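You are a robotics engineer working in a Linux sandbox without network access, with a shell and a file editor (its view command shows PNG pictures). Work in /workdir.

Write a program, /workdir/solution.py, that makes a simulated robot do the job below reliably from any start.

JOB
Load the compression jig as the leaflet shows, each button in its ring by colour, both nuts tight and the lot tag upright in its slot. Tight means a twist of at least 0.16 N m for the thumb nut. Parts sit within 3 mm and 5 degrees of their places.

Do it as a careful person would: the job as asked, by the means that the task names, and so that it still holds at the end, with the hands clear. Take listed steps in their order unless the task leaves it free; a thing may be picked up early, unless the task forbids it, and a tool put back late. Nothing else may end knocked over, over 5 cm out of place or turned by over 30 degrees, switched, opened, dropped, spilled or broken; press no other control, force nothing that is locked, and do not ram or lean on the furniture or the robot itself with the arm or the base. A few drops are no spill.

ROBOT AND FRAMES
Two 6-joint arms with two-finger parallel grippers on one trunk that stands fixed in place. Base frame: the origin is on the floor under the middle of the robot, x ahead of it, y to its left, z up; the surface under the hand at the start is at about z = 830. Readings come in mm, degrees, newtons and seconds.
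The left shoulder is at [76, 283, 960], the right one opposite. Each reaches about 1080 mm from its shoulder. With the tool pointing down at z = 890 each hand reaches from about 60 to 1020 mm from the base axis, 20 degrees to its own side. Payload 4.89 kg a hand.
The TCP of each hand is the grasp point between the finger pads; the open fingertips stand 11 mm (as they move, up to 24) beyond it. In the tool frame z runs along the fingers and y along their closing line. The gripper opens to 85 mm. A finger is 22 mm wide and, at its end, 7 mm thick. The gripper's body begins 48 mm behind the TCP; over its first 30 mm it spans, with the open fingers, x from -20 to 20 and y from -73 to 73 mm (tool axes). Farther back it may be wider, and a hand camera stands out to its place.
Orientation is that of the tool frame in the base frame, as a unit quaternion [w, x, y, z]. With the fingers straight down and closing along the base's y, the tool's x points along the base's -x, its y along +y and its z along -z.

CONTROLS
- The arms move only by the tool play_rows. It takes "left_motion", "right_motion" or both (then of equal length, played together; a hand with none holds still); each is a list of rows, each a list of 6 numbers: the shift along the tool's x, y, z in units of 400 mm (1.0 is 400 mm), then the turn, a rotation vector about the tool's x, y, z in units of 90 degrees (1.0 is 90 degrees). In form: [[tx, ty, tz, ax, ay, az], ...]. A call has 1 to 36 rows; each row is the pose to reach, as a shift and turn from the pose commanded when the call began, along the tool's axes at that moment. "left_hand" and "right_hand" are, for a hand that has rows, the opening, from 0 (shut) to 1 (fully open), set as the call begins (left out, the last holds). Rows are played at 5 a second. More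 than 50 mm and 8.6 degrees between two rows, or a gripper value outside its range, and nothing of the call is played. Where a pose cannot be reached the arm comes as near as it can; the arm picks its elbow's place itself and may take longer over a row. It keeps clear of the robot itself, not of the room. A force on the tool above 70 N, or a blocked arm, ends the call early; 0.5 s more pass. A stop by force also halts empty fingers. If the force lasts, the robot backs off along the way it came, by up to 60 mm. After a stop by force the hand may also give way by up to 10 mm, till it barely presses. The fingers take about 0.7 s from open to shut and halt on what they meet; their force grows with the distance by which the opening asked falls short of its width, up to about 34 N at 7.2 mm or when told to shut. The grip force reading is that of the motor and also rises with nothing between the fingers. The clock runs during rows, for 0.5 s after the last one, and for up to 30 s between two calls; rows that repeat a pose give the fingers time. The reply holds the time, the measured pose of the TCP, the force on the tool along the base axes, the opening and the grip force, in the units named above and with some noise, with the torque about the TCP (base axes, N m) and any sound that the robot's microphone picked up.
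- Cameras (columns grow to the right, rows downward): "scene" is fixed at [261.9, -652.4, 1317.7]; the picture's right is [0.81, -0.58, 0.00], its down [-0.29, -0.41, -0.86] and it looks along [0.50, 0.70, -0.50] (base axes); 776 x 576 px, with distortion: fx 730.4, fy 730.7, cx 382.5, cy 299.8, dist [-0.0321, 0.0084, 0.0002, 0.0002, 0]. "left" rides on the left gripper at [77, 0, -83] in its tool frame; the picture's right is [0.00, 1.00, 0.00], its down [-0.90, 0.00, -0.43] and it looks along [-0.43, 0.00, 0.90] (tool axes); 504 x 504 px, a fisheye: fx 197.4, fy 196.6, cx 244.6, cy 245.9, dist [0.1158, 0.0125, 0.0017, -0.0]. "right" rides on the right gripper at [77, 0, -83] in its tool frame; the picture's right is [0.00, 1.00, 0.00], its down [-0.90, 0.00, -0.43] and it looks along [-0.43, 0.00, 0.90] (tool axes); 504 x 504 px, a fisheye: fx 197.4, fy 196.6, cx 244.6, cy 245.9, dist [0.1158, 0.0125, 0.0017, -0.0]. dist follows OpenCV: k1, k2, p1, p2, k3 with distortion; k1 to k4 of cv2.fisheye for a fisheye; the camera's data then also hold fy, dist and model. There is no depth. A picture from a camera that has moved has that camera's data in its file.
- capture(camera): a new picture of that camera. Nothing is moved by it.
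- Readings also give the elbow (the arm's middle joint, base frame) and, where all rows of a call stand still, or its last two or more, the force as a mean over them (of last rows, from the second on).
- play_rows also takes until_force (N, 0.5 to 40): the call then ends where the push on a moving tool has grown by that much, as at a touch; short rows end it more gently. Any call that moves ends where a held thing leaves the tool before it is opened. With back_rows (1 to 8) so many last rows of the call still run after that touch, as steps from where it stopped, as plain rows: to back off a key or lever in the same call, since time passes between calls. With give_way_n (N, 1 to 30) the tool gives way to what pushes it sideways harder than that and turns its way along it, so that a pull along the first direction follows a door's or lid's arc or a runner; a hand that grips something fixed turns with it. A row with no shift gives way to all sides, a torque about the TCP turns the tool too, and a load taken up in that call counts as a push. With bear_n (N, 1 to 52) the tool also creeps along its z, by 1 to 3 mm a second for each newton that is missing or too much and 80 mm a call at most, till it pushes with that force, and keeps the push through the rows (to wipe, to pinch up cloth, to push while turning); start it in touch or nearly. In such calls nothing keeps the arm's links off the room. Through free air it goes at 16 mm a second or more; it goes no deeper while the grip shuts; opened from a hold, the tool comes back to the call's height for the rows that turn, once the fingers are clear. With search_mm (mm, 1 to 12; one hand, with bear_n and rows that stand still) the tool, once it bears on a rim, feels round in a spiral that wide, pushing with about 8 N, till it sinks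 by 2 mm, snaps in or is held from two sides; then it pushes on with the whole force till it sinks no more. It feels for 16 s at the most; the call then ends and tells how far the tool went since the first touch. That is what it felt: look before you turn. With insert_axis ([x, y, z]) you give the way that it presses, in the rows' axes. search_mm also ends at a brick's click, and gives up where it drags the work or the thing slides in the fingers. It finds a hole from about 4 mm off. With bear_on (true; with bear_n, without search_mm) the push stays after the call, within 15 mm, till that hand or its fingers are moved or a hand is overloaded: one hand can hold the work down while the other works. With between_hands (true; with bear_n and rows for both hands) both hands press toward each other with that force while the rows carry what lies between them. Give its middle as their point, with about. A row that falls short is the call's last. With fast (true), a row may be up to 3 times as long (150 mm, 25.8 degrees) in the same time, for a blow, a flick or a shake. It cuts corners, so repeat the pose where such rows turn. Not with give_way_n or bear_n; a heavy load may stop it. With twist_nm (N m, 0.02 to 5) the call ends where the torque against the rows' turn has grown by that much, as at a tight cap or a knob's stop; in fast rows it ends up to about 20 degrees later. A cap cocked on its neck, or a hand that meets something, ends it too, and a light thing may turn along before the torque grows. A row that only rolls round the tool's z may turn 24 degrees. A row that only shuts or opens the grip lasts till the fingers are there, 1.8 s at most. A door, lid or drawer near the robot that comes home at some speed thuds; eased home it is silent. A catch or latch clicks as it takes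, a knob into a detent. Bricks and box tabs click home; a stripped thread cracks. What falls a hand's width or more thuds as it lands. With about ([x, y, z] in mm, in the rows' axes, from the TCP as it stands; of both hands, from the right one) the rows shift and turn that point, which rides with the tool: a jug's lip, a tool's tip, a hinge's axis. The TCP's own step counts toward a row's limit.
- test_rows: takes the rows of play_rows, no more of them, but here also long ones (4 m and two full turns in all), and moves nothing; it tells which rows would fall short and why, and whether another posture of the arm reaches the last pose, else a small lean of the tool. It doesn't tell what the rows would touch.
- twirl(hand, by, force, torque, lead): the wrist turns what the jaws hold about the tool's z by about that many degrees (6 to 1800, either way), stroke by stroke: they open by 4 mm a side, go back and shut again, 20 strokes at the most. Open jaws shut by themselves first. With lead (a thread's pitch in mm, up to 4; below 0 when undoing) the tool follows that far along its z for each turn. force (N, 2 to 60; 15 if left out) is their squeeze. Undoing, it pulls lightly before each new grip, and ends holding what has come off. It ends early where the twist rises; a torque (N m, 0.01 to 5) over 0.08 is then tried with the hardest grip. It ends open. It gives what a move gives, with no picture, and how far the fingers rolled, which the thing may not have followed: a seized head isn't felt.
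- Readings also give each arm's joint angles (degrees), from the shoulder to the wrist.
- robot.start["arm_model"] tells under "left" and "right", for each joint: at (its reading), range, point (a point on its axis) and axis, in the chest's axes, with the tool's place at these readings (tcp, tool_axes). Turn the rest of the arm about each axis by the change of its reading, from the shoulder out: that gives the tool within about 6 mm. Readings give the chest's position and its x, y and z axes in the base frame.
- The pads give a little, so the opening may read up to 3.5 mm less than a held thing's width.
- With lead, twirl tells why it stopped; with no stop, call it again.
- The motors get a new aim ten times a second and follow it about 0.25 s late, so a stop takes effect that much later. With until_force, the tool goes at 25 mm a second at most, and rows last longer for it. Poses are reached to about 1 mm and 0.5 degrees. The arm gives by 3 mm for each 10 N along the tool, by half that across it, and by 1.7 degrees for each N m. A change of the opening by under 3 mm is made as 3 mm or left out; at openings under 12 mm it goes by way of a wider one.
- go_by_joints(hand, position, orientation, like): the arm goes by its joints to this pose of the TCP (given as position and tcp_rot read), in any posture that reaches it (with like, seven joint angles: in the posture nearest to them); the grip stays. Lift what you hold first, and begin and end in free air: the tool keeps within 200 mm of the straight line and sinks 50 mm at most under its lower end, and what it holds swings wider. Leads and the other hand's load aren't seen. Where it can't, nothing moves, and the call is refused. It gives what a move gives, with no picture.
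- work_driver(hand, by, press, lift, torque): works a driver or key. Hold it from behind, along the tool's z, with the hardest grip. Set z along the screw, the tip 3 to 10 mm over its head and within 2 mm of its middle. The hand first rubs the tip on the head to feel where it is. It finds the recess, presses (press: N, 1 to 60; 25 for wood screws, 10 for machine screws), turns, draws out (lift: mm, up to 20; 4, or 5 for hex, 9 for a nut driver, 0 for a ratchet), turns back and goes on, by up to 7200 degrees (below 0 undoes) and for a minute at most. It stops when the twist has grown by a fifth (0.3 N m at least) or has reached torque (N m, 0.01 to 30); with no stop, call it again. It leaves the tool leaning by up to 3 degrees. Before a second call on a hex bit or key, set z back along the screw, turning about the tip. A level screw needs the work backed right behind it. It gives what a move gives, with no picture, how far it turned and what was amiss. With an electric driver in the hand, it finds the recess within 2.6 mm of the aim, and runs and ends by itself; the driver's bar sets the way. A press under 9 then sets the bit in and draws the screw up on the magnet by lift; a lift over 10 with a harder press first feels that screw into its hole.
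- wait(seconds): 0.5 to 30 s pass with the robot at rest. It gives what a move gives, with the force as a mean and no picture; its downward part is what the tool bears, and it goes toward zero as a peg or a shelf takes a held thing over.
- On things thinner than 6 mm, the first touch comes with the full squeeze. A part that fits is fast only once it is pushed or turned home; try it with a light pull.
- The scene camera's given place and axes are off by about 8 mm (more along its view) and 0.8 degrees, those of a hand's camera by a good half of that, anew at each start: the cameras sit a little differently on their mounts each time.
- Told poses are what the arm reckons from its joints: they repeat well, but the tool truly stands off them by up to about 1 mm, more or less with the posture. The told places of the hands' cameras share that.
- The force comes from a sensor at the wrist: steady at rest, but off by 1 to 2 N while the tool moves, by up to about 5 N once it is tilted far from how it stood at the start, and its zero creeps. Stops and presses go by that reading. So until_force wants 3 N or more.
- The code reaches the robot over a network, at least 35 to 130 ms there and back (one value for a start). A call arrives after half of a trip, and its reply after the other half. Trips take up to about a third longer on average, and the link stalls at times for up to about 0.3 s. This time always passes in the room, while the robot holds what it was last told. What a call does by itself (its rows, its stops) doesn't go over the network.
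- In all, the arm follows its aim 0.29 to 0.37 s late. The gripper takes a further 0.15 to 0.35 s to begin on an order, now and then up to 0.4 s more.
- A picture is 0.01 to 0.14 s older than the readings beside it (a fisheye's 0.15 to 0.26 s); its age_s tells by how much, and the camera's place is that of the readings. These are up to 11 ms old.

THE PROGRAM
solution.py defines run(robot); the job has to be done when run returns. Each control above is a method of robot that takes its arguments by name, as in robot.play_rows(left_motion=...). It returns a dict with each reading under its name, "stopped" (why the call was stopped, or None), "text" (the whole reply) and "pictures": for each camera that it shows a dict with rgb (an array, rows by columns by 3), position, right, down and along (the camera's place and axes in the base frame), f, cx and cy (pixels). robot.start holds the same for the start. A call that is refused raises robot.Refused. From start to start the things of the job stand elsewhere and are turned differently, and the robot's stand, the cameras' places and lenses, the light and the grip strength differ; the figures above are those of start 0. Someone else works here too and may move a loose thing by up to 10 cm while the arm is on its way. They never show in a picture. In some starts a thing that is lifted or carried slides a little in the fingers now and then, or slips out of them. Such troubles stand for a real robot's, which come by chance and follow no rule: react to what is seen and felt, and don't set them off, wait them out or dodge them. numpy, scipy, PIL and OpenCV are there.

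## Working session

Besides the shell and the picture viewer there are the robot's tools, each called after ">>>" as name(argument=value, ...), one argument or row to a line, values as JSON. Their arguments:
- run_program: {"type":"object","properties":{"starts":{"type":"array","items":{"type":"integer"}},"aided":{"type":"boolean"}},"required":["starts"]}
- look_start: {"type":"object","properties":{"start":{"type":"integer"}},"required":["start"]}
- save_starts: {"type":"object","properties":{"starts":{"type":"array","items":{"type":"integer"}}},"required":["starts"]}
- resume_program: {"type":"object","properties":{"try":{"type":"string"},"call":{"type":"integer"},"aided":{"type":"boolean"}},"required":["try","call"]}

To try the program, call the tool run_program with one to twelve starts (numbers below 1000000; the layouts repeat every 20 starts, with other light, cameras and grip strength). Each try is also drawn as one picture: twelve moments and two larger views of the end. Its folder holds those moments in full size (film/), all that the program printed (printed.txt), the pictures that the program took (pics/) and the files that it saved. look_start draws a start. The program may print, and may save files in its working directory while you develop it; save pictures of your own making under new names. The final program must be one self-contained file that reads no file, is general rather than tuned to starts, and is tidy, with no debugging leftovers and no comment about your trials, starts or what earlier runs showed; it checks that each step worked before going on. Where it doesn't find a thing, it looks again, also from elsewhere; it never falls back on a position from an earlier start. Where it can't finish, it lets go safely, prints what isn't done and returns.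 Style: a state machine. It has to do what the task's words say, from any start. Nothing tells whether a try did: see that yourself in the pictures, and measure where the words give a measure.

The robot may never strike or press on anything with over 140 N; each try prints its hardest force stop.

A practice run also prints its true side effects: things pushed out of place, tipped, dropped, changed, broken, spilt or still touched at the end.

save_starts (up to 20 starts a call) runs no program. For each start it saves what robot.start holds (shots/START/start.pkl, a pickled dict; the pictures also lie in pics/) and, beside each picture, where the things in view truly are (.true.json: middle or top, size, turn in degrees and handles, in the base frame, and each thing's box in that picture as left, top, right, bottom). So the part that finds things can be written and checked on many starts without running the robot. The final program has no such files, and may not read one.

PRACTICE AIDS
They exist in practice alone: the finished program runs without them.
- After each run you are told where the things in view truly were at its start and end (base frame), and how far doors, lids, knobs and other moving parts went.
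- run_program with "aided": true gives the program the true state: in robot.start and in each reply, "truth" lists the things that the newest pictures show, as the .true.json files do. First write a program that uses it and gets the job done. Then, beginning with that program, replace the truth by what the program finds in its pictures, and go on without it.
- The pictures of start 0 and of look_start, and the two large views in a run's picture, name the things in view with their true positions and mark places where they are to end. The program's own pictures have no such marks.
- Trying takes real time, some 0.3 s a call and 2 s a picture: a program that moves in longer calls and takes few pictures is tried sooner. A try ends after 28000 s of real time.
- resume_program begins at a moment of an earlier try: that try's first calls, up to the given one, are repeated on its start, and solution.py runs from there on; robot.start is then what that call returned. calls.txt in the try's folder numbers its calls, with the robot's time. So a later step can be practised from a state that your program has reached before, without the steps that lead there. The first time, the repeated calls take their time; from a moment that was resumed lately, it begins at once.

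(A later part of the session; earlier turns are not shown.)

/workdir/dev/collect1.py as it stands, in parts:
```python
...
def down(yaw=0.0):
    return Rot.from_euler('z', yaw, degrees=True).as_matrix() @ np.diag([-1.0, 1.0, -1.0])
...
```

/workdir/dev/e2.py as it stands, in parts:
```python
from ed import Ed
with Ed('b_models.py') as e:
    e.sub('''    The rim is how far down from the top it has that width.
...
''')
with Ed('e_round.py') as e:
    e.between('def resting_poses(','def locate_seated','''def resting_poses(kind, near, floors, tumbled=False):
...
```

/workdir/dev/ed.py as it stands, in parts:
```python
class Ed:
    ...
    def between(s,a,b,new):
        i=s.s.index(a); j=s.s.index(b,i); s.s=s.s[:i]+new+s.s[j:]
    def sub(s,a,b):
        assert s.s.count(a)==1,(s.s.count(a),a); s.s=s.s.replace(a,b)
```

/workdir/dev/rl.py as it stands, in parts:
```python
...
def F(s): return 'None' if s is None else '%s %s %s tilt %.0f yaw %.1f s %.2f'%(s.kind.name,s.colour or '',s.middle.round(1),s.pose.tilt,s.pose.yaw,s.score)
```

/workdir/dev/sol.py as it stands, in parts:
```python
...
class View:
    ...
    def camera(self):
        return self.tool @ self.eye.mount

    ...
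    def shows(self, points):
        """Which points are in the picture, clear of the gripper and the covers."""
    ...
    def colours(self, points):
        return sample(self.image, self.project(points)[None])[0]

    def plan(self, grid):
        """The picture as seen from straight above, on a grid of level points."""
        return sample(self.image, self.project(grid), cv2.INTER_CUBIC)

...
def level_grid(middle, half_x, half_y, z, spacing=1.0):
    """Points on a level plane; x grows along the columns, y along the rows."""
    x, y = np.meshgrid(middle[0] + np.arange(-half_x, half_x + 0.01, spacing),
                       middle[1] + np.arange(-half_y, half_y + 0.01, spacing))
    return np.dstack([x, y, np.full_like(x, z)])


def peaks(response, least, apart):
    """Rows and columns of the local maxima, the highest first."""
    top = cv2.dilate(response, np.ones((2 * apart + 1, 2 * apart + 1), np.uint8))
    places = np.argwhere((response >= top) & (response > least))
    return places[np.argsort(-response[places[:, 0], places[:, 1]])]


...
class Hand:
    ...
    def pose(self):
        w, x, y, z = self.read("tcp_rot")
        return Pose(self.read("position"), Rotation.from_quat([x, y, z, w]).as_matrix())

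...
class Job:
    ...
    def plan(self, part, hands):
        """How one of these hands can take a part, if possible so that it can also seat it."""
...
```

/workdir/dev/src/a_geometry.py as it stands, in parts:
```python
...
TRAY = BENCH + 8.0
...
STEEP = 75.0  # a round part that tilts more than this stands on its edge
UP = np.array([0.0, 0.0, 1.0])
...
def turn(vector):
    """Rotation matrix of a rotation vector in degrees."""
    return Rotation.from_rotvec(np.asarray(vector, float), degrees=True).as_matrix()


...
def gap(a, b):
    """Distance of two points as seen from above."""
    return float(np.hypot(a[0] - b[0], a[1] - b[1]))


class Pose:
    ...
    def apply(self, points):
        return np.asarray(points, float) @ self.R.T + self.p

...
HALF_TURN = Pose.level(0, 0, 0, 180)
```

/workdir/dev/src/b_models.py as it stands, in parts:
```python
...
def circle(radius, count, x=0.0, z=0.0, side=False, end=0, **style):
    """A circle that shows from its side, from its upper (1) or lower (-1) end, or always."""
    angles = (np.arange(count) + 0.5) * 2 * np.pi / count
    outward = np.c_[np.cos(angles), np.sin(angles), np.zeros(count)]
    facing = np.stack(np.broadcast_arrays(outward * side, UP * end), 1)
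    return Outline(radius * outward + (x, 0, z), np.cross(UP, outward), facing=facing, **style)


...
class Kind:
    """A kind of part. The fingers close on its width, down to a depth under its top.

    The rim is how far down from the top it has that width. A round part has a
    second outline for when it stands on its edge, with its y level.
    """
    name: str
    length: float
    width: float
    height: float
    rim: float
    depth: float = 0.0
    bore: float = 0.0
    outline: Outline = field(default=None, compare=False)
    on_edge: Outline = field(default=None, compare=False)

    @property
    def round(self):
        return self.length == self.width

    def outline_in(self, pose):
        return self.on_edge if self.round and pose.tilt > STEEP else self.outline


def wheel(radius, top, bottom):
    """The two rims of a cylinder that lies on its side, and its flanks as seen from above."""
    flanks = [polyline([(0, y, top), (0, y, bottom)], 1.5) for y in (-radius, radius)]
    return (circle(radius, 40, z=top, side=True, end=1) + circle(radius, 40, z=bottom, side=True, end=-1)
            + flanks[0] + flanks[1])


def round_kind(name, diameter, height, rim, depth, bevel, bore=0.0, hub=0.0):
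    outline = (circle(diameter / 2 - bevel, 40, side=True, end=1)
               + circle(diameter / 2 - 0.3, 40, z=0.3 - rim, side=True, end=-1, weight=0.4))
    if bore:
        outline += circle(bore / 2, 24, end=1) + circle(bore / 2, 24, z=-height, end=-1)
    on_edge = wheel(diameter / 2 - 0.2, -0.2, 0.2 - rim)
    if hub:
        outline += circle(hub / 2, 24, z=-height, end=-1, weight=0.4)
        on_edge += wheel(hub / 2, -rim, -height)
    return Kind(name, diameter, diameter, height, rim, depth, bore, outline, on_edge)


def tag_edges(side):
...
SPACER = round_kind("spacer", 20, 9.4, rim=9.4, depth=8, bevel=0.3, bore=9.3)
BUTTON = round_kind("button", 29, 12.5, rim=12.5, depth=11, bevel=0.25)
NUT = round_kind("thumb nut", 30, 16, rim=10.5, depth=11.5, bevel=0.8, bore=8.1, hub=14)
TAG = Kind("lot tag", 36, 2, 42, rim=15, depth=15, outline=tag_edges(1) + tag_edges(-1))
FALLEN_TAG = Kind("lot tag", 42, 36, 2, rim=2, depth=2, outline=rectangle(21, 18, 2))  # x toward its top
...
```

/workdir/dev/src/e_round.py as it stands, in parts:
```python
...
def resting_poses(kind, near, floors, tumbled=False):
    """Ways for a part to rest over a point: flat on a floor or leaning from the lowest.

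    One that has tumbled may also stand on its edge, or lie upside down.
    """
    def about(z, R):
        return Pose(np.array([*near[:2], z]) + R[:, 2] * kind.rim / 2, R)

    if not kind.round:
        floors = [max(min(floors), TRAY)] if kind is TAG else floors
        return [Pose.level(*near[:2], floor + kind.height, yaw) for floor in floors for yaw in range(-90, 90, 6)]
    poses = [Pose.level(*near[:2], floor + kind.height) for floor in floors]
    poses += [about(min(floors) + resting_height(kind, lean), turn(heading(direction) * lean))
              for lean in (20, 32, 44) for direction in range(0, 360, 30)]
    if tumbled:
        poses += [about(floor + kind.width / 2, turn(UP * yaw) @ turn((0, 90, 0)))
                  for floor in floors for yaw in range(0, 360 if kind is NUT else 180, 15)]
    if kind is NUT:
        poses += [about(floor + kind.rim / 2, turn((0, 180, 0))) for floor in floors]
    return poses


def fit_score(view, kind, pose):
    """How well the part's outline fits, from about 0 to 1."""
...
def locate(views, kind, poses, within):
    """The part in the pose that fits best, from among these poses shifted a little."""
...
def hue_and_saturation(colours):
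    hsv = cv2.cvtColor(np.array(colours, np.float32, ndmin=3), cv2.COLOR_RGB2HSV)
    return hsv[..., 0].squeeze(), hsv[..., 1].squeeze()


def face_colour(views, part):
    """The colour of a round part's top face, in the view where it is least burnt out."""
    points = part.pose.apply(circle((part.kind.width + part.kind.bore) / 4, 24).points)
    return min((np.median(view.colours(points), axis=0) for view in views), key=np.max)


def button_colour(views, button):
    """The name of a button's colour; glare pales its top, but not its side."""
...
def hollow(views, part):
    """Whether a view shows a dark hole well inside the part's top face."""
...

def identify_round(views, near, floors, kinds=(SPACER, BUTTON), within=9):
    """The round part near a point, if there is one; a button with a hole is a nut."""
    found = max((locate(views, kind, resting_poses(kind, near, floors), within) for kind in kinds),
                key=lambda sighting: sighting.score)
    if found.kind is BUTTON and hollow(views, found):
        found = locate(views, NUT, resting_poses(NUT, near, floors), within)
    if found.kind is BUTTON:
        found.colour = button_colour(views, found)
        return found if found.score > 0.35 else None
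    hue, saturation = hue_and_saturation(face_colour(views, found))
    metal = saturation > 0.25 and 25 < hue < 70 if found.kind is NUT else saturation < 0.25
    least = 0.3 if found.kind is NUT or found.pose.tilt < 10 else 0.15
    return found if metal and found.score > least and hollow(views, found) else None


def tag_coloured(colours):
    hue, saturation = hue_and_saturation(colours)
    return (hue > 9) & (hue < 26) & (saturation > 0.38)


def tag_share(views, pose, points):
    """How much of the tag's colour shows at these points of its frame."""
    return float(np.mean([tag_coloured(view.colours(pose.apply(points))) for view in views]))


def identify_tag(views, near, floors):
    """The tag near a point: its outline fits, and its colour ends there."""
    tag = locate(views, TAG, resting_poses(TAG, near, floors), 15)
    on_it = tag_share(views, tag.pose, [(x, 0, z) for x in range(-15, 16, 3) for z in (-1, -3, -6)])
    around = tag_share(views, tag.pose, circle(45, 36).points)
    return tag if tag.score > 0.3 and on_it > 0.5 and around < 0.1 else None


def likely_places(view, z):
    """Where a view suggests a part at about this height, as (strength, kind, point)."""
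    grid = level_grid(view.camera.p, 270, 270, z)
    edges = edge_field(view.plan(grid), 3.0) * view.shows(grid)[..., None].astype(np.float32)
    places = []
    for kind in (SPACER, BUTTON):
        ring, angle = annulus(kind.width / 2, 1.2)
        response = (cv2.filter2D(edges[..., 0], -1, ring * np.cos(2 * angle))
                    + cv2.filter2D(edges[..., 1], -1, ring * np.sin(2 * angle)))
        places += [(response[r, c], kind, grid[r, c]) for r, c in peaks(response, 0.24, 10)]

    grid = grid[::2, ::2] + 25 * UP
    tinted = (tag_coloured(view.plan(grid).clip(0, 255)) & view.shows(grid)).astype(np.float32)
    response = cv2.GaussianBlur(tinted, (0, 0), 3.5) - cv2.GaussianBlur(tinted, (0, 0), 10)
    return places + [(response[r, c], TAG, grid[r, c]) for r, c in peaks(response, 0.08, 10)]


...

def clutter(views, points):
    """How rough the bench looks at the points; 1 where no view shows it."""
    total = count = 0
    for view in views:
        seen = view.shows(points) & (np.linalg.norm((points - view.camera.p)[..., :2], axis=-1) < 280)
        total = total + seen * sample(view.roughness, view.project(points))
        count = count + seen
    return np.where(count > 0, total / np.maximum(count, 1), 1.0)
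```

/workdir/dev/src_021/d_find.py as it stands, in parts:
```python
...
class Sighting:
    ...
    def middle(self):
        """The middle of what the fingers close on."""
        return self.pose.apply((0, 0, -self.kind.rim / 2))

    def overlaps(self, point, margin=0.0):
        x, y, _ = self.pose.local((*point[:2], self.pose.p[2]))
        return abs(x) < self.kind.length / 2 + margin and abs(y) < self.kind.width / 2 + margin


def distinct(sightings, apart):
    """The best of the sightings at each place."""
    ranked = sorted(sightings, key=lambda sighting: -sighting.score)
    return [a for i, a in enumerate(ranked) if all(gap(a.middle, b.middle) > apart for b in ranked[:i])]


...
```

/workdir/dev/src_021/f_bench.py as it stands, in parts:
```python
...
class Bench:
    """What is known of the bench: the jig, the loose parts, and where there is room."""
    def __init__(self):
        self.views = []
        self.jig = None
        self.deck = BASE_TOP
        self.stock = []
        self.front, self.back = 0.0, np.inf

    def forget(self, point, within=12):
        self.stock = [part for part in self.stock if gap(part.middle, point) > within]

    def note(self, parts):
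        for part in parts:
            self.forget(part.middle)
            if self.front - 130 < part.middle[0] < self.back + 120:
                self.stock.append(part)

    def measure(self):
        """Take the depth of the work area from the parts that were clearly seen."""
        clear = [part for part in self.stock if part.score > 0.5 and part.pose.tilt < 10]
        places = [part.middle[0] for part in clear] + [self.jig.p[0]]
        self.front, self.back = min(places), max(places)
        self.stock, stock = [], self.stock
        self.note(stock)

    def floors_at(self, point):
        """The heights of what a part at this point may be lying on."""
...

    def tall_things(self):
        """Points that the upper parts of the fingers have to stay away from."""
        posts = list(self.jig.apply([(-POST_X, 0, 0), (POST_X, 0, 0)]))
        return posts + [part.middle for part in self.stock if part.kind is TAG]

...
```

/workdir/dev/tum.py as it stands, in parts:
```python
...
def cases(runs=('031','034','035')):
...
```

```bash
cd /workdir; cat dev/tum.py dev/t6.py dev/u2.py dev/rl.py dev/held_data.py dev/t4.py dev/ed.py dev/tr.sh
```

```text
from rl import *
def cases(runs=('031','034','035')):
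    for n in runs:
        r=Run(n); G={}
        for i,e in enumerate(r.log):
            s=e['state']
            if isinstance(s,tuple): G.setdefault((s[1],tuple(s[2]),s[3],s[4]),{}).setdefault(s[0],[]).append(i)
        for (name,c,tilt,yaw),g in G.items():
            if tilt<3 or (tilt==180 and 'nut' not in name): continue
            t=[t for t in r.log[g['close'][1]]['truth'] if t['name']==name and gap(t['centre'],c)<15]
            yield r,name,np.array(t[0]['centre'] if t else c),tilt,yaw,[r.view(i) for i in g['search']],[r.view(i) for i in g['close']]
if __name__=='__main__':
    ims=[]
    for k,(r,name,c,tilt,yaw,S,C) in enumerate(cases()):
        if k in (0,2,3,4,5,6,9,12,13,14,19,20,21,22): ims+=[overlay(v,[],c,half=24,scale=2.5) for v in S[:4:2]+C]
    show(tile(ims,12))
from tum import *
K={'steel spacer':SPACER,'test button':BUTTON,'thumb nut':NUT}
for r,name,c,tilt,yaw,S,C in cases():
    if name=='lot tag':
        print(name,c,yaw,[F(locate(V,FALLEN_TAG,resting_poses(FALLEN_TAG,c+(3,-4,0),[BENCH,TRAY]),15)) for V in (sorted(S,key=lambda v:gap(v.camera.p,c))[:3],C)]); continue
    out=[]
    for V in (sorted(S,key=lambda v:gap(v.camera.p,c))[:3],C):
        for k in K.values():
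            s=locate(V,k,resting_poses(k,c+(2,-2,0),[BENCH,TRAY],True),9)
            out.append('%s%s %3.0f %.2f'%('*' if k is K[name] else ' ',k.name[:2],np.degrees(np.arccos(s.pose.R[2,2].clip(-1,1))),s.score))
            if k is K[name]: e=s.pose.apply((0,0,-k.height/2))-c
        out.append(' %s |'%e.round(0))
    rs=[sorted([p[0] for p in likely_places(v,TRAY+5) if gap(p[2],c)<12 and p[1] is not TAG]+[0])[-1] for v in S]
    print(name[-6:],tilt,' '.join(out),np.array(rs).round(2))
# survey precision / recall
from rl import *
KN={'steel spacer':'spacer','test button':'button','thumb nut':'thumb nut','lot tag':'lot tag','platen':'platen'}
def evaluate(name,views,jig,T):
    b=Bench(); b.jig=jig; t0=time.process_time()
    b.stock=[Sighting(PLATEN,Pose.level(*t['centre'][:2],854,t['yaw']),1) for t in T if t['name']=='platen']
    found=loose_parts(views,b.floors_at)
    used=set(); out=[]; sc=[]
    for t in T:
        if t['name'] in('platen','compression jig'): continue
        m=[f for f in found if gap(f.middle,t['centre'])<8]
        if not m: out.append('MISS %s %s t%d'%(t['name'],t['centre'],t['tilt'])); continue
        used.add(m[0]); sc.append((round(m[0].score,2),m[0].kind.name[:3],t['tilt']))
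        if m[0].kind.name!=KN[t['name']] or abs(m[0].pose.tilt-t['tilt'])>12: out.append('WRONG %s t%d as %s'%(t['name'],t['tilt'],F(m[0])))
    out+=['FP '+F(f) for f in found if f not in used]
    print(name,'cpu %.0f'%(time.process_time()-t0),'low',[(float(a),b,c) for a,b,c in sorted(sc)[:3]],''.join(sorted(f.colour[0] for f in found if f.colour and f in used))); 
    for o in out: print("    ",o)
    sys.stdout.flush()
def truth(r):
    T={}
    for e in r.log:
        if e['state']=='survey':
            for t in e['truth'] or []: T[(t['name'],tuple(t['centre']))]=t
    return list(T.values()) or r.truth0()
def one(d):
    r=Run(d); V=[r.view(i) for i,e in enumerate(r.log) if e['state']=='survey']
    evaluate(d[-11:],[v for v in V if v.tool.p[2]>1030],r.jig,truth(r))
if __name__=='__main__':
    from multiprocessing import Pool
    cv2.setNumThreads(1)
    ds=[d for a in sys.argv[1:] for d in sorted(glob.glob('/workdir/runs/%s*'%a))]
    with Pool(2) as P: P.map(one,ds,1)
"""offline loader for runs made with hook.py"""
import pickle, glob, os, json, time, sys
from sol import *
np.set_printoptions(precision=2,suppress=True,linewidth=200)
def show(im,name='a.png'): cv2.imwrite('/workdir/dev/'+name,np.clip(im,0,255).astype(np.uint8)[...,::-1])
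def rundir(r):
    return r if os.path.isdir(r) else sorted(glob.glob('/workdir/runs/%s*'%r))[-1]
class Run:
    def __init__(s,r):
        s.dir=rundir(r); s.D=pickle.load(open(s.dir+'/log.pkl','rb')); s.log=s.D['log']
        s.files=sorted([f for f in glob.glob(s.dir+'/pics/*.png') if not os.path.basename(f).startswith('000_')],key=lambda f:int(os.path.basename(f).split('_')[0]))
        s.files=s.files[len(s.files)-len(s.log):]
        s.eyes={}
        for h,(t,m) in s.D['eyes'].items():
            e=Eye.__new__(Eye); e.told_mount=Pose(*t); e.mount=Pose(*m); e.calibrated=True; s.eyes[h]=e
        s.jig=s.D['jig'] and Pose(*s.D['jig'])
        s.start=int(s.dir.split('start')[-1])
    def view(s,i):
        e=s.log[i]; pic=dict(e['pic']); pic['rgb']=cv2.imread(s.files[i])[...,::-1]
        v=View(s.eyes[e['hand']],pic,e['p'],e['opening']); v.n=i; return v
    def truth0(s):
        return json.load(open('/workdir/shots/%d/pics/000_scene.true.json'%(s.start%20)))['things']
def overlay(v,items,centre=None,half=60,scale=4):
    """items: (outline,pose,colour)"""
    c=v.project(np.array(centre)) if centre is not None else np.array([252,252])
    x0,y0=int(c[0]-half),int(c[1]-half)
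    M=np.array([[scale,0,-x0*scale+scale/2-.5],[0,scale,-y0*scale+scale/2-.5]],float)
    im=cv2.warpAffine(v.image,M,(int(2*half*scale),int(2*half*scale)),flags=cv2.INTER_CUBIC).clip(0,255).astype(np.uint8).copy()
    for o,p,col in items:
        _,px,_=v.draw(o,p)
        for q in px: cv2.circle(im,tuple(np.round(M@np.r_[q,1]).astype(int).tolist()),1,col,-1)
    cv2.putText(im,str(getattr(v,'n','')),(3,14),0,0.5,(255,0,255),1)
    return im
def tile(ims,cols=4):
    ims=list(ims); ims+= [np.zeros_like(ims[0])]*(-len(ims)%cols)
    return np.vstack([np.hstack(ims[i:i+cols]) for i in range(0,len(ims),cols)])
def F(s): return 'None' if s is None else '%s %s %s tilt %.0f yaw %.1f s %.2f'%(s.kind.name,s.colour or '',s.middle.round(1),s.pose.tilt,s.pose.yaw,s.score)
from rl import *
K={k.name:k for k in (SPACER,BUTTON,NUT,PLATEN,TAG)}
NAME={'spacer':'steel spacer','button':'test button','thumb nut':'thumb nut','platen':'platen','lot tag':'lot tag'}
def held_cases(pats=('018','019','020','021')):
    for p in pats:
      for d in sorted(glob.glob('/workdir/runs/%s_*'%p)):
        if not os.path.exists(d+'/log.pkl'): continue
        r=Run(d)
        for i,e in enumerate(r.log):
            if e['state']=='carry' and e['held'] is not None and e['truth']:
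                v=r.view(i); k=K[e['kind']]
                T=[t for t in e['truth'] if t['name']==NAME[k.name] and gap(t['centre'],v.tool.p)<30 and t['centre'][2]>POST_TOP]
                if T: yield d[-11:],i,v,k,Pose(*e['held']),T[0]
from held_data import *
import collections
S=collections.defaultdict(list); bad=[]
for d,i,v,k,h,t in held_cases():
    ex=v.tool@h
    c0=ex.apply((0,0,-k.height/2))
    s=locate_held(v,k,h)
    c=s.pose.apply((0,0,-k.height/2))
    e0=(np.array(t['centre'])-c0)@v.tool.R; e=(np.array(t['centre'])-c)@v.tool.R
    S[k.name].append(np.r_[e0,e,s.score])
    if np.abs(e0).max()>2 or np.abs(e).max()>2 or t['tilt']>4: print(d,i,k.name,'prior err',e0.round(1),'fit err',e.round(1),'s %.2f'%s.score,'tilt',t['tilt'],round(s.pose.tilt)); bad.append(overlay(v,[(k.outline,s.pose,(255,0,0))],c0,half=40,scale=3))
for n,a in S.items(): a=np.array(a); print(n,len(a),'mean',a.mean(0),'sd',a.std(0),'min score',np.sort(a[:,6])[:4])
show(tile(bad[:18],6))
class Ed:
    def __init__(s,p): s.p='/workdir/dev/src/'+p; s.s=open(s.p).read()
    def __enter__(s): return s
    def __exit__(s,t,*a):
        if t is None: open(s.p,'w').write(s.s)
    def between(s,a,b,new):
        i=s.s.index(a); j=s.s.index(b,i); s.s=s.s[:i]+new+s.s[j:]
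    def sub(s,a,b):
        assert s.s.count(a)==1,(s.s.count(a),a); s.s=s.s.replace(a,b)
#!/bin/bash
# tr.sh run : compact trace
for d in /workdir/runs/$1*; do echo "### $(basename $d) calls $(grep -c . $d/calls.txt) $(tail -1 $d/trace.txt | cut -c1-40)"; grep "^==\|^!!" $d/trace.txt | awk '/^!!/{printf "{%s} ", substr($0,12,70); next} $2=="NEXT"{printf "| "; next} {printf "%s ", substr($2,1,1) tolower(substr($2,2,2))} END{print ""}' | sed 's/Fin Pic Car Fit Che/ok/g; s/Fin Pic Car Fit Tig Che/ok/g'; grep -v "^$" $d/printed.txt | grep "Not done\|sit right\|giving\|Error\|line \|While" | tail -6 | cut -c1-150; done
```

```bash
cd /workdir; ls runs | tr '\n' ' '; echo; for r in runs/022* runs/023* runs/024* runs/025*; do echo "## $r"; cat $r/printed.txt | cut -c1-220 | head -20; tail -12 $r/trace.txt | cut -c1-260; done; nproc
```

```text
002_start0 003_start0 004_start0 005_start12 005_start15 006_start1 006_start10 006_start14 006_start16 006_start17 006_start2 006_start20 006_start4 006_start6 006_start7 007_start20 008_start20 009_start13 010_start13 011_start13 012_start13 013_start13 014_start13 015_start13 016_start13 017_start26 017_start27 017_start32 017_start35 018_start25 018_start33 019_start22 019_start46 019_start53 020_start47 020_start52 020_start55 020_start66 021_start40 021_start41 021_start42 021_start43 021_start44 021_start48 022_start40 023_start40 024_start40 025_start40 026_start42 027_start42 028_start42 029_start48 030_start41 031_start41 032_start48 033_start48 034_start48 035_start43 
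## runs/022_start40
t: 766.6
left_position: [829.1, 102.5, 924.2]
left_tcp_rot: [-0.001, 0.002, 1.0, -0.001]
left_contact_force: [1.4, 2.5, -2.8]
left_moment: [-0.06, -0.07, 0.0]
left_grip_width: 28.9
left_grip_force: 41.0
left_joint angles: [13.1, 51.7, 0.0, 46.6, 98.2, 89.9, 12.9]
left_elbow: [383.2, 337.1, 1223.0]
right_position: [430.8, -399.4, 1080.3]
right_tcp_rot: [0.001, 0.0, 1.0, -0.001]
right_contact_force: [0.5, 1.5, -0.3]
right_moment: [-0.22, 0.06, -0.01]
right_grip_width: 40.8
right_grip_force: 0.1
right_joint angles: [-18.0, -19.9, 0.0, 115.4, 95.6, 90.1, -17.9]
right_elbow: [-75.1, -368.8, 1360.0]
left joints allow a turn about the tool's z of: [180.0, -160.0]
chest position: [-0.1, -0.0, 960.0]
chest axes: [[1.0, 0.0, -0.0002], [0.0, 1.0, -0.0001], [0.0002, 0.0001, 1.0]]
## runs/023_start40
[([829.0, 102.0, 905.0], 0, None)]
774.7 [827.5, 100.1, 928.7] [-0.001, 0.765, 0.643, -0.004] 43.9 [-0.1, -0.1, 0.0] 100.0 2 None [([824.0, 97.0, 902.0], 56, None)]
791.7 [824.0, 99.1, 942.3] [0.001, 0.594, 0.804, -0.003] 0.0 [-0.4, 0.4, 0.6] 29.0 1 the grip shut on nothing [([821.0, 100.0, 902.0], 55, None)]
794.0 [824.0, 99.1, 942.3] [0.001, 0.594, 0.804, -0.003] 0.0 [-0.5, 0.1, 0.1] 0.0 0 the jaws are shut, and hold nothing [([821.0, 100.0, 902.0], 55, None)]
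796.4 [824.0, 99.1, 942.3] [0.001, 0.594, 0.804, -0.003] 0.0 [-0.3, 0.0, 0.2] 0.0 0 the jaws are shut, and hold nothing [([821.0, 100.0, 902.0], 55, None)]
## runs/024_start40
{'name': 'thumb nut', 'centre': [829.0, 102.0, 905.0], 'size': [30.0, 30.0, 16.0], 'yaw': -134.0, 'tilt': 0, 'foot_top_z': [897.0, 913.0]}
wait 768.3 [828.7, 102.0, 926.4] 28.9 [1.4, 2.2, -0.7] [0.05, -0.05, 0.02] None [([829.0, 102.0, 907.0], 0, -134.0)]
roll 769.5 [828.6, 101.8, 926.6] 28.9 [-0.2, 0.2, -0.3] [-0.02, -0.06, 0.03] None [([829.0, 102.0, 907.0], 0, -142.0)]
roll 770.8 [828.4, 101.5, 926.8] 28.9 [-0.1, 0.6, -0.3] [-0.06, 0.0, 0.04] None [([829.0, 101.0, 907.0], 0, -150.0)]
roll 772.0 [828.6, 102.1, 926.6] 28.9 [0.2, 0.9, -0.6] [-0.06, -0.08, 0.03] None [([829.0, 102.0, 907.0], 0, -166.0)]
roll 773.3 [828.8, 102.4, 926.3] 28.9 [1.4, 1.0, -0.5] [0.03, -0.02, -0.01] None [([829.0, 102.0, 907.0], 0, 178.0)]
open 775.1 [828.3, 101.7, 926.7] 38.1 [-0.1, 0.7, -0.4] [-0.1, 0.01, 0.03] None [([829.0, 102.0, 905.0], 0, 177.0)]
wait 776.8 [828.3, 101.7, 926.7] 38.1 [-0.2, 0.6, -0.4] [-0.08, 0.0, 0.03] None [([829.0, 102.0, 905.0], 0, 177.0)]
## runs/025_start40
stopped in row 2 (left hand): the force on the tool changed by as much as was asked; the commanded pose now lies on the row's line, as far along as the tool got
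bear 768.9 [828.9, 102.1, 924.2] 28.9 [-0.7, 1.7, 3.6] [-0.06, -0.03, 0.03]  [([829.0, 102.0, 905.0], 0, -134.0)]
roll 770.4 [829.1, 102.7, 924.1] 28.9 [0.8, 3.4, 5.3] [0.0, 0.04, 0.08]  [([829.0, 102.0, 905.0], 0, -179.0)]
pull 772.4 [829.1, 102.7, 924.1] 28.9 [1.8, 2.7, -1.5] [0.01, -0.03, 0.06]  [([829.0, 102.0, 905.0], 0, -179.0)]
wait 774.1 [829.1, 102.7, 924.1] 28.9 [1.9, 2.7, -1.7] [0.0, -0.02, 0.06]  [([829.0, 102.0, 905.0], 0, -179.0)]
bear 776.6 [829.1, 102.8, 924.0] 28.9 [-0.9, 1.2, 5.5] [0.05, -0.01, 0.06]  [([829.0, 102.0, 905.0], 0, -179.0)]
roll 778.0 [829.4, 102.9, 923.9] 28.9 [1.5, 2.9, 3.7] [0.07, 0.02, 0.07]  [([829.0, 102.0, 905.0], 0, 136.0)]
pull 780.2 [829.4, 102.9, 923.9] 28.9 [2.2, 2.5, -3.6] [0.04, -0.07, 0.03]  [([829.0, 102.0, 905.0], 0, 136.0)]
wait 781.9 [829.4, 102.9, 923.9] 28.9 [2.1, 2.3, -3.4] [0.05, -0.07, 0.03]  [([829.0, 102.0, 905.0], 0, 136.0)]
bear 784.3 [829.4, 102.9, 923.8] 28.9 [-0.5, 1.2, 5.4] [0.07, 0.02, 0.04]  [([829.0, 102.0, 905.0], 0, 136.0)]
roll 785.8 [829.7, 102.7, 923.8] 28.9 [0.0, 1.0, 3.3] [-0.01, 0.0, 0.06]  [([829.0, 102.0, 905.0], 0, 91.0)]
pull 787.8 [829.7, 102.7, 923.8] 28.9 [0.0, 0.3, -2.4] [-0.01, -0.01, 0.01]  [([829.0, 102.0, 905.0], 0, 91.0)]
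wait 789.5 [829.7, 102.7, 923.8] 29.2 [-0.4, 0.1, -3.2] [0.02, -0.03, 0.01]  [([829.0, 102.0, 905.0], 0, 91.0)]
bear 792.0 [829.7, 102.7, 923.7] 29.2 [-1.6, 0.9, 4.5] [-0.02, -0.03, 0.01]  [([829.0, 102.0, 905.0], 0, 91.0)]
twirl 814.1 [829.4, 102.3, 923.4] 43.9 [-0.2, 0.4, 0.1] [-0.05, -0.01, 0.03]  [([829.0, 102.0, 904.0], 0, -9.0)]
twirl 832.0 [829.5, 102.2, 922.7] 43.9 [0.0, 0.0, -0.1] [0.01, -0.02, 0.03]  [([829.0, 102.0, 904.0], 0, 151.0)]
2tail: cannot open 'runs/022_start40/trace.txt' for reading: No such file or directory
tail: cannot open 'runs/023_start40/trace.txt' for reading: No such file or directory
tail: cannot open 'runs/024_start40/trace.txt' for reading: No such file or directory
tail: cannot open 'runs/025_start40/trace.txt' for reading: No such file or directory
```

```bash
cd /workdir; ls runs/025_start40 runs/027_start42; cat runs/025_start40/solution.py 2>/dev/null | tail -30; tail -20 runs/025_start40/calls.txt | cut -c1-250; echo; tail -25 runs/027_start42/calls.txt | cut -c1-200; cat runs/027_start42/printed.txt | cut -c1-200
```

```text
runs/025_start40:
calls.txt
film
film.png
pics
printed.txt
solution.py

runs/027_start42:
calls.txt
film
film.png
pics
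printed.txt
solution.py
trace.txt
import numpy as np
def run(robot):
    print(robot.start['stopped'])
    def t():
        c=robot.capture(camera='left')
        return [(x['centre'],x['tilt'],x['yaw']) for x in c['truth'] if 'nut' in x['name'] and x['centre'][2]>870]
    def p(n,r): print(n,r['t'],r['left_position'],r['left_grip_width'],r['left_contact_force'],r['left_moment'],(r['stopped'] or '')[:50],t())
    p('bear',robot.play_rows(left_motion=[[0]*6]*8,bear_n=5,give_way_n=2))
    for k in range(3):
        p('roll',robot.play_rows(left_motion=[[0,0,0,0,0,a/90] for a in (15,30,45)],bear_n=5))
        p('pull',robot.play_rows(left_motion=[[0,0,-z/400,0,0,0] for z in (1,2,3,4,4,4)],until_force=8))
        p('wait',robot.wait(seconds=1))
        p('bear',robot.play_rows(left_motion=[[0]*6]*8,bear_n=5,give_way_n=2))
    for by in (100,200):
        p('twirl',robot.twirl(hand='left',by=by,force=20,torque=0.28,lead=1.25))
340 778.0 s play_rows
341 778.2 s capture
342 780.2 s play_rows
343 780.3 s capture
344 781.9 s wait
345 782.0 s capture
346 784.3 s play_rows
347 784.4 s capture
348 785.8 s play_rows
349 785.9 s capture
350 787.8 s play_rows
351 787.9 s capture
352 789.5 s wait
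353 789.6 s capture
354 792.0 s play_rows
355 792.1 s capture
356 814.1 s twirl
357 814.3 s capture
358 832.0 s twirl
359 832.1 s capture

362 1136.0 s play_rows
363 1136.1 s capture
364 1140.5 s play_rows
365 1140.6 s capture
366 1144.7 s play_rows
367 1144.8 s capture
368 1149.9 s play_rows
369 1150.1 s capture
370 1152.9 s play_rows
371 1157.2 s play_rows
372 1159.0 s play_rows
373 1160.4 s play_rows
374 1161.7 s play_rows
375 1162.8 s wait
376 1168.5 s play_rows
377 1173.7 s play_rows
378 1173.8 s capture
379 1175.3 s play_rows
380 1181.0 s play_rows
381 1181.1 s capture
382 1182.8 s play_rows
383 1185.3 s play_rows
384 1185.4 s capture
385 1187.0 s play_rows
386 1187.1 s capture
[([920.0, -169.0, 831.0], 90, -66.0)]
spare 7.728717499114055
True [ 925.5 -166.8  851.5] 0.343864265390961 [([920.0, -169.0, 831.0], 90, -66.0)]
[ 925.5 -166.8  851.5] [0.1, -0.1, 2.4]
[ 925.1 -166.8  852.9] 35.9 [0.0, -0.1, 3.0] [([920.0, -169.0, 831.0], 90, -66.0)]
[ 921.7 -167.9  964.2] 35.9 [([918.0, -169.0, 942.0], 86, -66.0)]
```

```bash
cd /workdir; tail -22 runs/027_start42/solution.py; echo ------; cat runs/028_start42/printed.txt | cut -c1-300; cat dev/exp7.py
```

```text
    for h in j.hands:
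        h.reading=r; h.eye.told_mount,h.eye.mount=[Pose(*m) for m in D['eyes'][h.name]]; h.eye.calibrated=True
    j.bench.jig=Pose(*D['jig'])
    return j
def truth(robot,hand,name):
    c=robot.capture(camera=hand.name)
    return [(t['centre'],t['tilt'],t['yaw']) for t in c['truth'] if name in t['name']]
def run(robot):
    R=_Robot(robot); j=resumed(R,'021_start42'); _S['job']=j
    B,A=j.hands
    B.park()
    A.travel(Pose.downward(915,-169,OVERHEAD,24),46)
    t=truth(robot,A,'tag'); print(t)
    top=heading(t[0][2]+90)
    c=np.array(t[0][0])+6*top
    g=Pose.downward(c[0],c[1],BENCH+finger_reach(46),t[0][2]+90)
    print('spare',A.spare_reach(g.shifted(30*UP)))
    A.travel(g.at_height(OVERHEAD),46)
    print(A.feel(g.shifted(-3*UP)),A.pose.p,A.pose.tilt,truth(robot,A,'tag'))
    A.play([A.pose]*5,bear_n=3); print(A.pose.p,A.read('contact_force'))
    A.play([A.pose]*6,0,bear_n=3); print(A.pose.p,A.opening,A.read('contact_force'),truth(robot,A,'tag'))
    A.rise(OVERHEAD); print(A.pose.p,A.opening,truth(robot,A,'tag'))
------
0.9999999999985855
[ 560.1  -10.9 1038.2] [-0.1  0.5  0.7  0.  -0.1  0. ] [11.4, 12.7, 0.0, 105.4, 129.3, 46.1, -74.0] [([560.0, 1.0, 1019.0], 45, 0.0)]
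[ 0.  -0.7 -0.7] [-0.  -0.7 -0.7]
[-0.1  0.1  0.3  0.  -0.1  0.1] [([560.0, 1.0, 1019.0], 45, 0.0)]
False [-0.3 -0.5 -0.4  0.  -0.1  0.1] [([560.0, 1.0, 1019.0], 45, 0.0)]
2.5 [0.5, -0.3, -1.7] [([560.0, 1.0, 1019.0], 45, 0.0)]
2.5 [([560.0, 1.0, 1019.0], 45, 0.0)]
[ 600.7  199.2 1000.6] [([600.0, 199.0, 970.0], 0, 0.0)] [0.  0.  8.7] <<run_path>.Pose object at 0x7f67de2a73b0>
RUN='RUNNAME'
def run(robot):
    R=_Robot(robot); j=resumed(R,RUN); _S['job']=j; rng=np.random.default_rng(int(RUN[-2:]))
    T=json.load(open('/workdir/shots/%d/pics/000_scene.true.json'%(int(RUN.split('start')[-1])%20)))['things']
    K={'steel spacer':SPACER,'test button':BUTTON,'thumb nut':NUT}
    def now(h,name,p):
        _S['state']='peek'; h.look(); return min((t for t in _S['truth'] if t['name']==name),key=lambda t:gap(t['centre'],p),default=dict(name=name,centre=[p[0],p[1],838],tilt=180,yaw=0))
    def quarter(h,k,c,yaw,edge):
        # turn the part by 90 degrees about the closing axis
        r=k.width/2; floor=c[2]-(r if edge else k.height/2)
        zc=floor+(r if edge else (k.height-k.rim/2))
        def tool(z,lean): return Pose.downward(c[0],c[1],z,yaw)@Pose(R=turn((0,lean,0)))@Pose((0,0,-(finger_reach(k.width)-d)))
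        a,b=(35,55) if k is NUT else (10,68)
        d=min(6,(zc-floor-1-11*np.sin(np.radians(a)))/np.cos(np.radians(a)))
        g=tool(zc,-a); h.travel(g.at_height(OVERHEAD),k.width+14); h.feel(g); h.grip(0); h.rise(OVERHEAD-20)
        p=tool(floor+(k.rim/2 if edge else r),b); h.travel(p.at_height(OVERHEAD-20)); h.feel(p.shifted(-1*UP)); h.grip(k.width+12); h.rise(OVERHEAD)
    def looks(h,name,p):
        t=now(h,name,p); print(name,t['centre'],t['tilt'],t['yaw']); c=np.array(t['centre'])
        x,y=c[:2]+rng.uniform(-45,45,2); _S['state']=('search',name,t['centre'],t['tilt'],t['yaw'])
        for dx,dy,yaw in ((-60,-10,90),(40,-10,90),(40,0,0),(40,10,-90),(-60,10,-90)): h.look_from((min(x,800)+dx,y+dy),LOOKOUT-30,yaw)
        _S['state']=('close',name,t['centre'],t['tilt'],t['yaw']); h.look_around(c,(-90,-30,30,90))
    try:
        left=Counter({'steel spacer':4,'test button':3,'thumb nut':2})
        for t in sorted(T,key=lambda t:t['centre'][0]):
            if t['name'] in K and t['tilt']<3 and left[t['name']]:
                left[t['name']]-=1; k=K[t['name']]; h=j.use(j.nearest_hands(t['centre'])[0])
                h.travel(Pose.downward(*t['centre'][:2],OVERHEAD),85); t=now(h,t['name'],t['centre'])
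                yaw=rng.uniform(-35,35)
                try: quarter(h,k,np.array(t['centre']),yaw,False)
                except Setback as e: print(e); h.rise(OVERHEAD)
                if k is NUT: last=(h,t,yaw)
                h.travel(Pose.downward(*t['centre'][:2],OVERHEAD),85); looks(h,t['name'],t['centre'])
        t=[t for t in T if t['name']=='lot tag'][0]; h=j.use(j.hands[1]); c=np.array(t['centre'])
        g=grasp_pose(Sighting(TAG,Pose.level(c[0],c[1],880,t['yaw']),1),t['yaw'])
        h.travel(g.at_height(OVERHEAD),16); h.feel(g); h.grip(0); h.rise(OVERHEAD-20)
        h.move(h.pose.nudged(np.r_[-40,rng.uniform(-20,40),0,rng.choice([-15,15]),0,rng.uniform(-60,60)])); h.grip(40); h.travel(Pose.downward(*c[:2],LOOKOUT),85); looks(h,'lot tag',c)
        h,t,yaw=last; j.use(h)
        h.travel(Pose.downward(*t['centre'][:2],OVERHEAD),85); t=now(h,t['name'],t['centre'])
        quarter(h,NUT,np.array(t['centre']),yaw,True); looks(h,t['name'],t['centre'])
    finally: dump(j)
import json
```

```bash
cd /workdir/dev
python - <<'E'
from ed import Ed
with Ed('b_models.py') as e:
    e.sub('''    on_edge = wheel(diameter / 2 - 0.2, -0.2, 0.2 - rim)
    if hub:
        outline += circle(hub / 2, 24, z=-height, end=-1, weight=0.4)
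        on_edge += wheel(hub / 2, -rim, -height)
    return Kind(name, diameter, diameter, height, rim, depth, bore, outline, on_edge)
''','''    if hub:
        outline += circle(hub / 2, 24, z=-height, end=-1, weight=0.4)
    return Kind(name, diameter, diameter, height, rim, depth, bore, outline,
                wheel(diameter / 2 - 0.2, -0.2, 0.2 - rim))
''')
with Ed('d_find.py') as e:
    e.sub('''    def overlaps(self''','''    @property
    def level(self):
        return self.pose.tilt < 10

    @property
    def on_edge(self):
        return self.pose.tilt > STEEP

    @property
    def upturned(self):
        return self.level and self.pose.R[2, 2] < 0

    def overlaps(self''')
with Ed('e_round.py') as e:
    e.sub('''    One that has tumbled may also stand on its edge, or lie upside down.
''','''    A round one that has tumbled may also stand on its edge, and a nut may lie upside down.
''')
    e.sub('''    if tumbled:
        poses += [about(floor + kind.width / 2, turn(UP * yaw) @ turn((0, 90, 0)))
                  for floor in floors for yaw in range(0, 360 if kind is NUT else 180, 15)]
    if kind is NUT:
        poses += [about(floor + kind.rim / 2, turn((0, 180, 0))) for floor in floors]
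''','''    if kind is NUT:
        poses += [about(floor + kind.rim / 2, turn((0, 180, 0))) for floor in floors]
    elif tumbled:
        poses += [about(floor + kind.width / 2, turn(UP * yaw) @ turn((0, 90, 0)))
                  for floor in floors for yaw in range(0, 180, 15)]
''')
    e.between('def identify_round','def tag_coloured','''def identify_round(views, near, rests, kinds=(SPACER, BUTTON), within=9):
    """The round part near a point, if there is one; a button with a hole is a nut.

    rests gives the poses in which a kind of part may rest over a point.
    """
    found = max((locate(views, kind, rests(kind, near), within) for kind in kinds),
                key=lambda sighting: sighting.score)
    if found.on_edge:
        return found if found.score > 0.22 else None  # only its size shows
    if found.kind is BUTTON and hollow(views, found):
        found = locate(views, NUT, rests(NUT, near), within)
    if found.kind is BUTTON:
        found.colour = button_colour(views, found)
        return found if found.score > 0.35 else None
    hue, saturation = hue_and_saturation(face_colour(views, found))
    metal = saturation > 0.25 and 25 < hue < 70 if found.kind is NUT else saturation < 0.25
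    least = 0.3 if found.kind is NUT or found.level else 0.15
    return found if metal and found.score > least and hollow(views, found) else None


''')
    e.between('def identify_tag','def likely_places','''def identify_tag(views, near, rests, kind):
    """The tag near a point, standing or fallen: its outline fits, and its colour ends there."""
    tag = locate(views, kind, rests(kind, near), 15)
    face = [(x, 0, z) if kind is TAG else (x, 4 * z + 12, 0) for x in range(-15, 16, 3) for z in (-1, -3, -6)]
    if tag.score < 0.3 or tag_share(views, tag.pose, face) < 0.5:
        return None
    if kind is FALLEN_TAG and lettering(views, tag.pose @ HALF_TURN) > lettering(views, tag.pose):
        tag.pose = tag.pose @ HALF_TURN
    return tag if tag_share(views, tag.pose, circle(45, 36).points) < 0.1 else None


def lettering(views, pose):
    """How much the white lettering pales the top half of a fallen tag in this pose."""
    points = pose.apply(level_grid((10, 0), 7, 14, 0).reshape(-1, 3))
    return np.mean([1 - hue_and_saturation(view.colours(points))[1] for view in views])


''')
    e.between('    grid = grid[::2, ::2] + 25 * UP','def clutter','''    for kind, rise, size, least in ((TAG, 25, 3.5, 0.08), (FALLEN_TAG, -8, 6, 0.3)):
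        coarse = grid[::2, ::2] + rise * UP
        tinted = (tag_coloured(view.plan(coarse).clip(0, 255)) & view.shows(coarse)).astype(np.float32)
        response = cv2.GaussianBlur(tinted, (0, 0), size) - cv2.GaussianBlur(tinted, (0, 0), 3 * size)
        places += [(response[r, c], kind, coarse[r, c]) for r, c in peaks(response, least, 10)]
    return places


def loose_parts(views, rests):
    """The round parts and the tag that two or more of these views agree on."""
    places = [(*place, view) for view in views for place in likely_places(view, TRAY + 5)]
    found, tried = [], []
    for _, kind, point, view in sorted(places, key=lambda place: -place[0]):
        if any(k is kind and gap(point, p) < 9 for k, p in tried):
            continue
        if not any(k is kind and v is not view and gap(point, p) < 14 for _, k, p, v in places):
            continue
        tried.append((kind, point))
        showing = [v for v in views if v.shows(level_grid(point, 14, 14, point[2], 14)).all()]
        showing.sort(key=lambda v: gap(v.camera.p, point))
        showing = showing[:2] + [v for v in showing[2:3] if gap(v.camera.p, point) < 220]
        if len(showing) >= 2:
            found.append(identify_round(showing, point, rests, (kind,)) if kind.round
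                         else identify_tag(showing, point, rests, kind))
    return distinct(filter(None, found), 14)


''')
with Ed('f_bench.py') as e:
    e.sub('''        self.stock = []
        self.front''','''        self.stock = []
        self.done = []
        self.tumbled = False
        self.front''')
    e.between('    def note(self','    def measure','''    def note(self, parts):
        """Take parts into the stock, unless they are seated or far from the work area."""
        seats = [(self.jig @ step.seat).p for step in self.done]
        for part in parts:
            self.forget(part.middle)
            seated = any(np.linalg.norm(part.pose.p - seat) < 6 for seat in seats)
            if not seated and self.front - 250 < part.middle[0] < self.back + 120:
                self.stock.append(part)

''')
    e.sub('''part.score > 0.5 and part.pose.tilt < 10]''','''part.score > 0.5 and part.level]''')
    e.sub('''    def tall_things(self)''','''    def rests(self, kind, point):
        return resting_poses(kind, point, self.floors_at(point), self.tumbled)

    def tall_things(self)''')
E
sed -i 's/b.floors_at)/b.rests)/; s/b=Bench(); b.jig=jig;/b=Bench(); b.jig=jig; b.tumbled=bool(os.environ.get("TUM"));/' u2.py
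cat > t7.py <<'E'
from tum import *
def one(k):
    r,name,c,tilt,yaw,S,C=CS[k]
    b=Bench(); b.jig=r.jig; b.tumbled=True
    f=[p for p in loose_parts(S,b.rests) if gap(p.middle,c)<20]
    g=f[0].middle if f else c+(2,-2,0)
    z=identify_tag(C,g,b.rests,FALLEN_TAG) if name=='lot tag' else identify_round(C,g,b.rests,within=12)
    ex=''
    if name=='lot tag' and z: ex='%.3f %.3f'%(lettering(C,z.pose),lettering(C,z.pose@HALF_TURN))
    return '%s %s t%d y%s | %s | %s %s'%(name[-6:],c,tilt,yaw,F(f[0] if f else None),F(z),ex)
CS=list(cases())
from multiprocessing import Pool
cv2.setNumThreads(1)
with Pool(2) as P:
    for s in P.imap(one,range(len(CS))): print(s,flush=True)
E
./build.sh; time python t7.py
```

```text
mb nut [ 460. -256.  845.] t90 y-26.0 | button  [ 460.  -253.7  844.4] tilt 90 yaw 63.2 s 0.34 | button  [ 460.3 -253.2  844.8] tilt 90 yaw 61.7 s 0.29 
mb nut [ 691. -434.  845.] t90 y-73.0 | spacer  [ 692.  -428.8  848.1] tilt 90 yaw 18.5 s 0.26 | button  [ 693.1 -433.3  844.5] tilt 90 yaw 13.8 s 0.33 
button [742. 135. 852.] t90 y158.0 | button  [742.3 135.3 852.4] tilt 90 yaw 67.2 s 0.53 | button  [742.4 134.9 852.2] tilt 90 yaw 67.1 s 0.48 
ot tag [ 677. -334.  839.] t90 y-106.0 | spacer  [ 663.6 -331.   839.9] tilt 90 yaw 161.7 s 0.26 | lot tag  [ 676.8 -333.9  839.2] tilt 3 yaw 164.3 s 0.65 0.621 0.461
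mb nut [ 691. -435.  838.] t180 y2.0 | thumb nut  [ 690.2 -434.3  835.2] tilt 0 yaw 2.5 s 0.56 | thumb nut  [ 690.6 -434.4  835. ] tilt 0 yaw 2.1 s 0.56 
spacer [477. 330. 840.] t90 y83.0 | None | spacer  [476.6 329.9 839.8] tilt 90 yaw 173.0 s 0.32 
spacer [534. 208. 840.] t90 y104.0 | spacer  [533.5 207.9 839.9] tilt 90 yaw 13.9 s 0.29 | spacer  [533.3 207.8 839.8] tilt 90 yaw 12.8 s 0.32 
mb nut [ 535. -213.  845.] t90 y96.0 | spacer  [ 537.7 -208.4  848. ] tilt 90 yaw 14.3 s 0.25 | button  [ 538.2 -212.8  844.5] tilt 90 yaw 2.1 s 0.28 
mb nut [ 716. -304.  853.] t90 y-110.0 | button yellow [ 721.5 -306.3  850.6] tilt 56 yaw -12.1 s 0.36 | None 
ot tag [ 970. -354.  831.] t90 y63.0 | lot tag  [ 969.  -354.3  832.1] tilt 1 yaw 153.2 s 0.71 | lot tag  [ 969.6 -354.1  831.1] tilt 1 yaw 153.3 s 0.67 0.544 0.360
mb nut [ 716. -304.  846.] t180 y-95.0 | thumb nut  [ 716.1 -304.   843. ] tilt 0 yaw 2.8 s 0.63 | thumb nut  [ 716.1 -304.   842.8] tilt 0 yaw 2.3 s 0.56 
mb nut [ 553. -209.  844.] t90 y-79.0 | button  [ 555.8 -208.3  844.5] tilt 90 yaw 10.5 s 0.37 | None 
spacer [571. 196. 840.] t90 y113.0 | spacer  [571.1 196.2 840. ] tilt 90 yaw 25.1 s 0.31 | None 
spacer [576. 253. 840.] t90 y109.0 | None | spacer  [575.8 252.9 839.8] tilt 90 yaw 18.7 s 0.30 
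button [612. 389. 844.] t90 y86.0 | button  [611.8 388.4 844.7] tilt 90 yaw 175.6 s 0.52 | button  [612.  389.  844.6] tilt 90 yaw -4.3 s 0.52 
mb nut [ 614. -293.  845.] t90 y-105.0 | button  [ 617.8 -293.9  844.4] tilt 90 yaw 165.7 s 0.28 | button  [ 617.3 -294.6  844.4] tilt 90 yaw 164.1 s 0.27 
spacer [651. 217. 848.] t90 y-125.0 | spacer  [651.4 217.1 848. ] tilt 90 yaw 143.9 s 0.27 | spacer  [651.4 217.1 847.8] tilt 90 yaw 143.8 s 0.26 
spacer [676. 436. 840.] t90 y-66.0 | None | spacer  [676.  435.6 839.9] tilt 90 yaw 22.3 s 0.31 
button [708. 316. 852.] t90 y-59.0 | button  [707.8 316.4 852.7] tilt 90 yaw 30.6 s 0.40 | button  [707.8 316.4 852.5] tilt 90 yaw 30.4 s 0.44 
button [722. 200. 852.] t90 y130.0 | button  [721.5 199.9 852.4] tilt 90 yaw 40.6 s 0.50 | button  [721.4 200.1 852.4] tilt 90 yaw 40.5 s 0.50 
ot tag [ 754. -288.  839.] t90 y1.0 | lot tag  [ 753.6 -287.3  839. ] tilt 4 yaw -88.2 s 0.69 | lot tag  [ 753.7 -287.6  839.4] tilt 1 yaw -88.7 s 0.62 0.580 0.441
mb nut [ 615. -293.  838.] t180 y-128.0 | thumb nut  [ 614.8 -292.4  835.1] tilt 0 yaw -0.0 s 0.66 | thumb nut  [ 614.7 -292.4  835.1] tilt 0 yaw 0.0 s 0.59 
real	3m52.155s
user	7m25.625s
sys	0m1.701s
```

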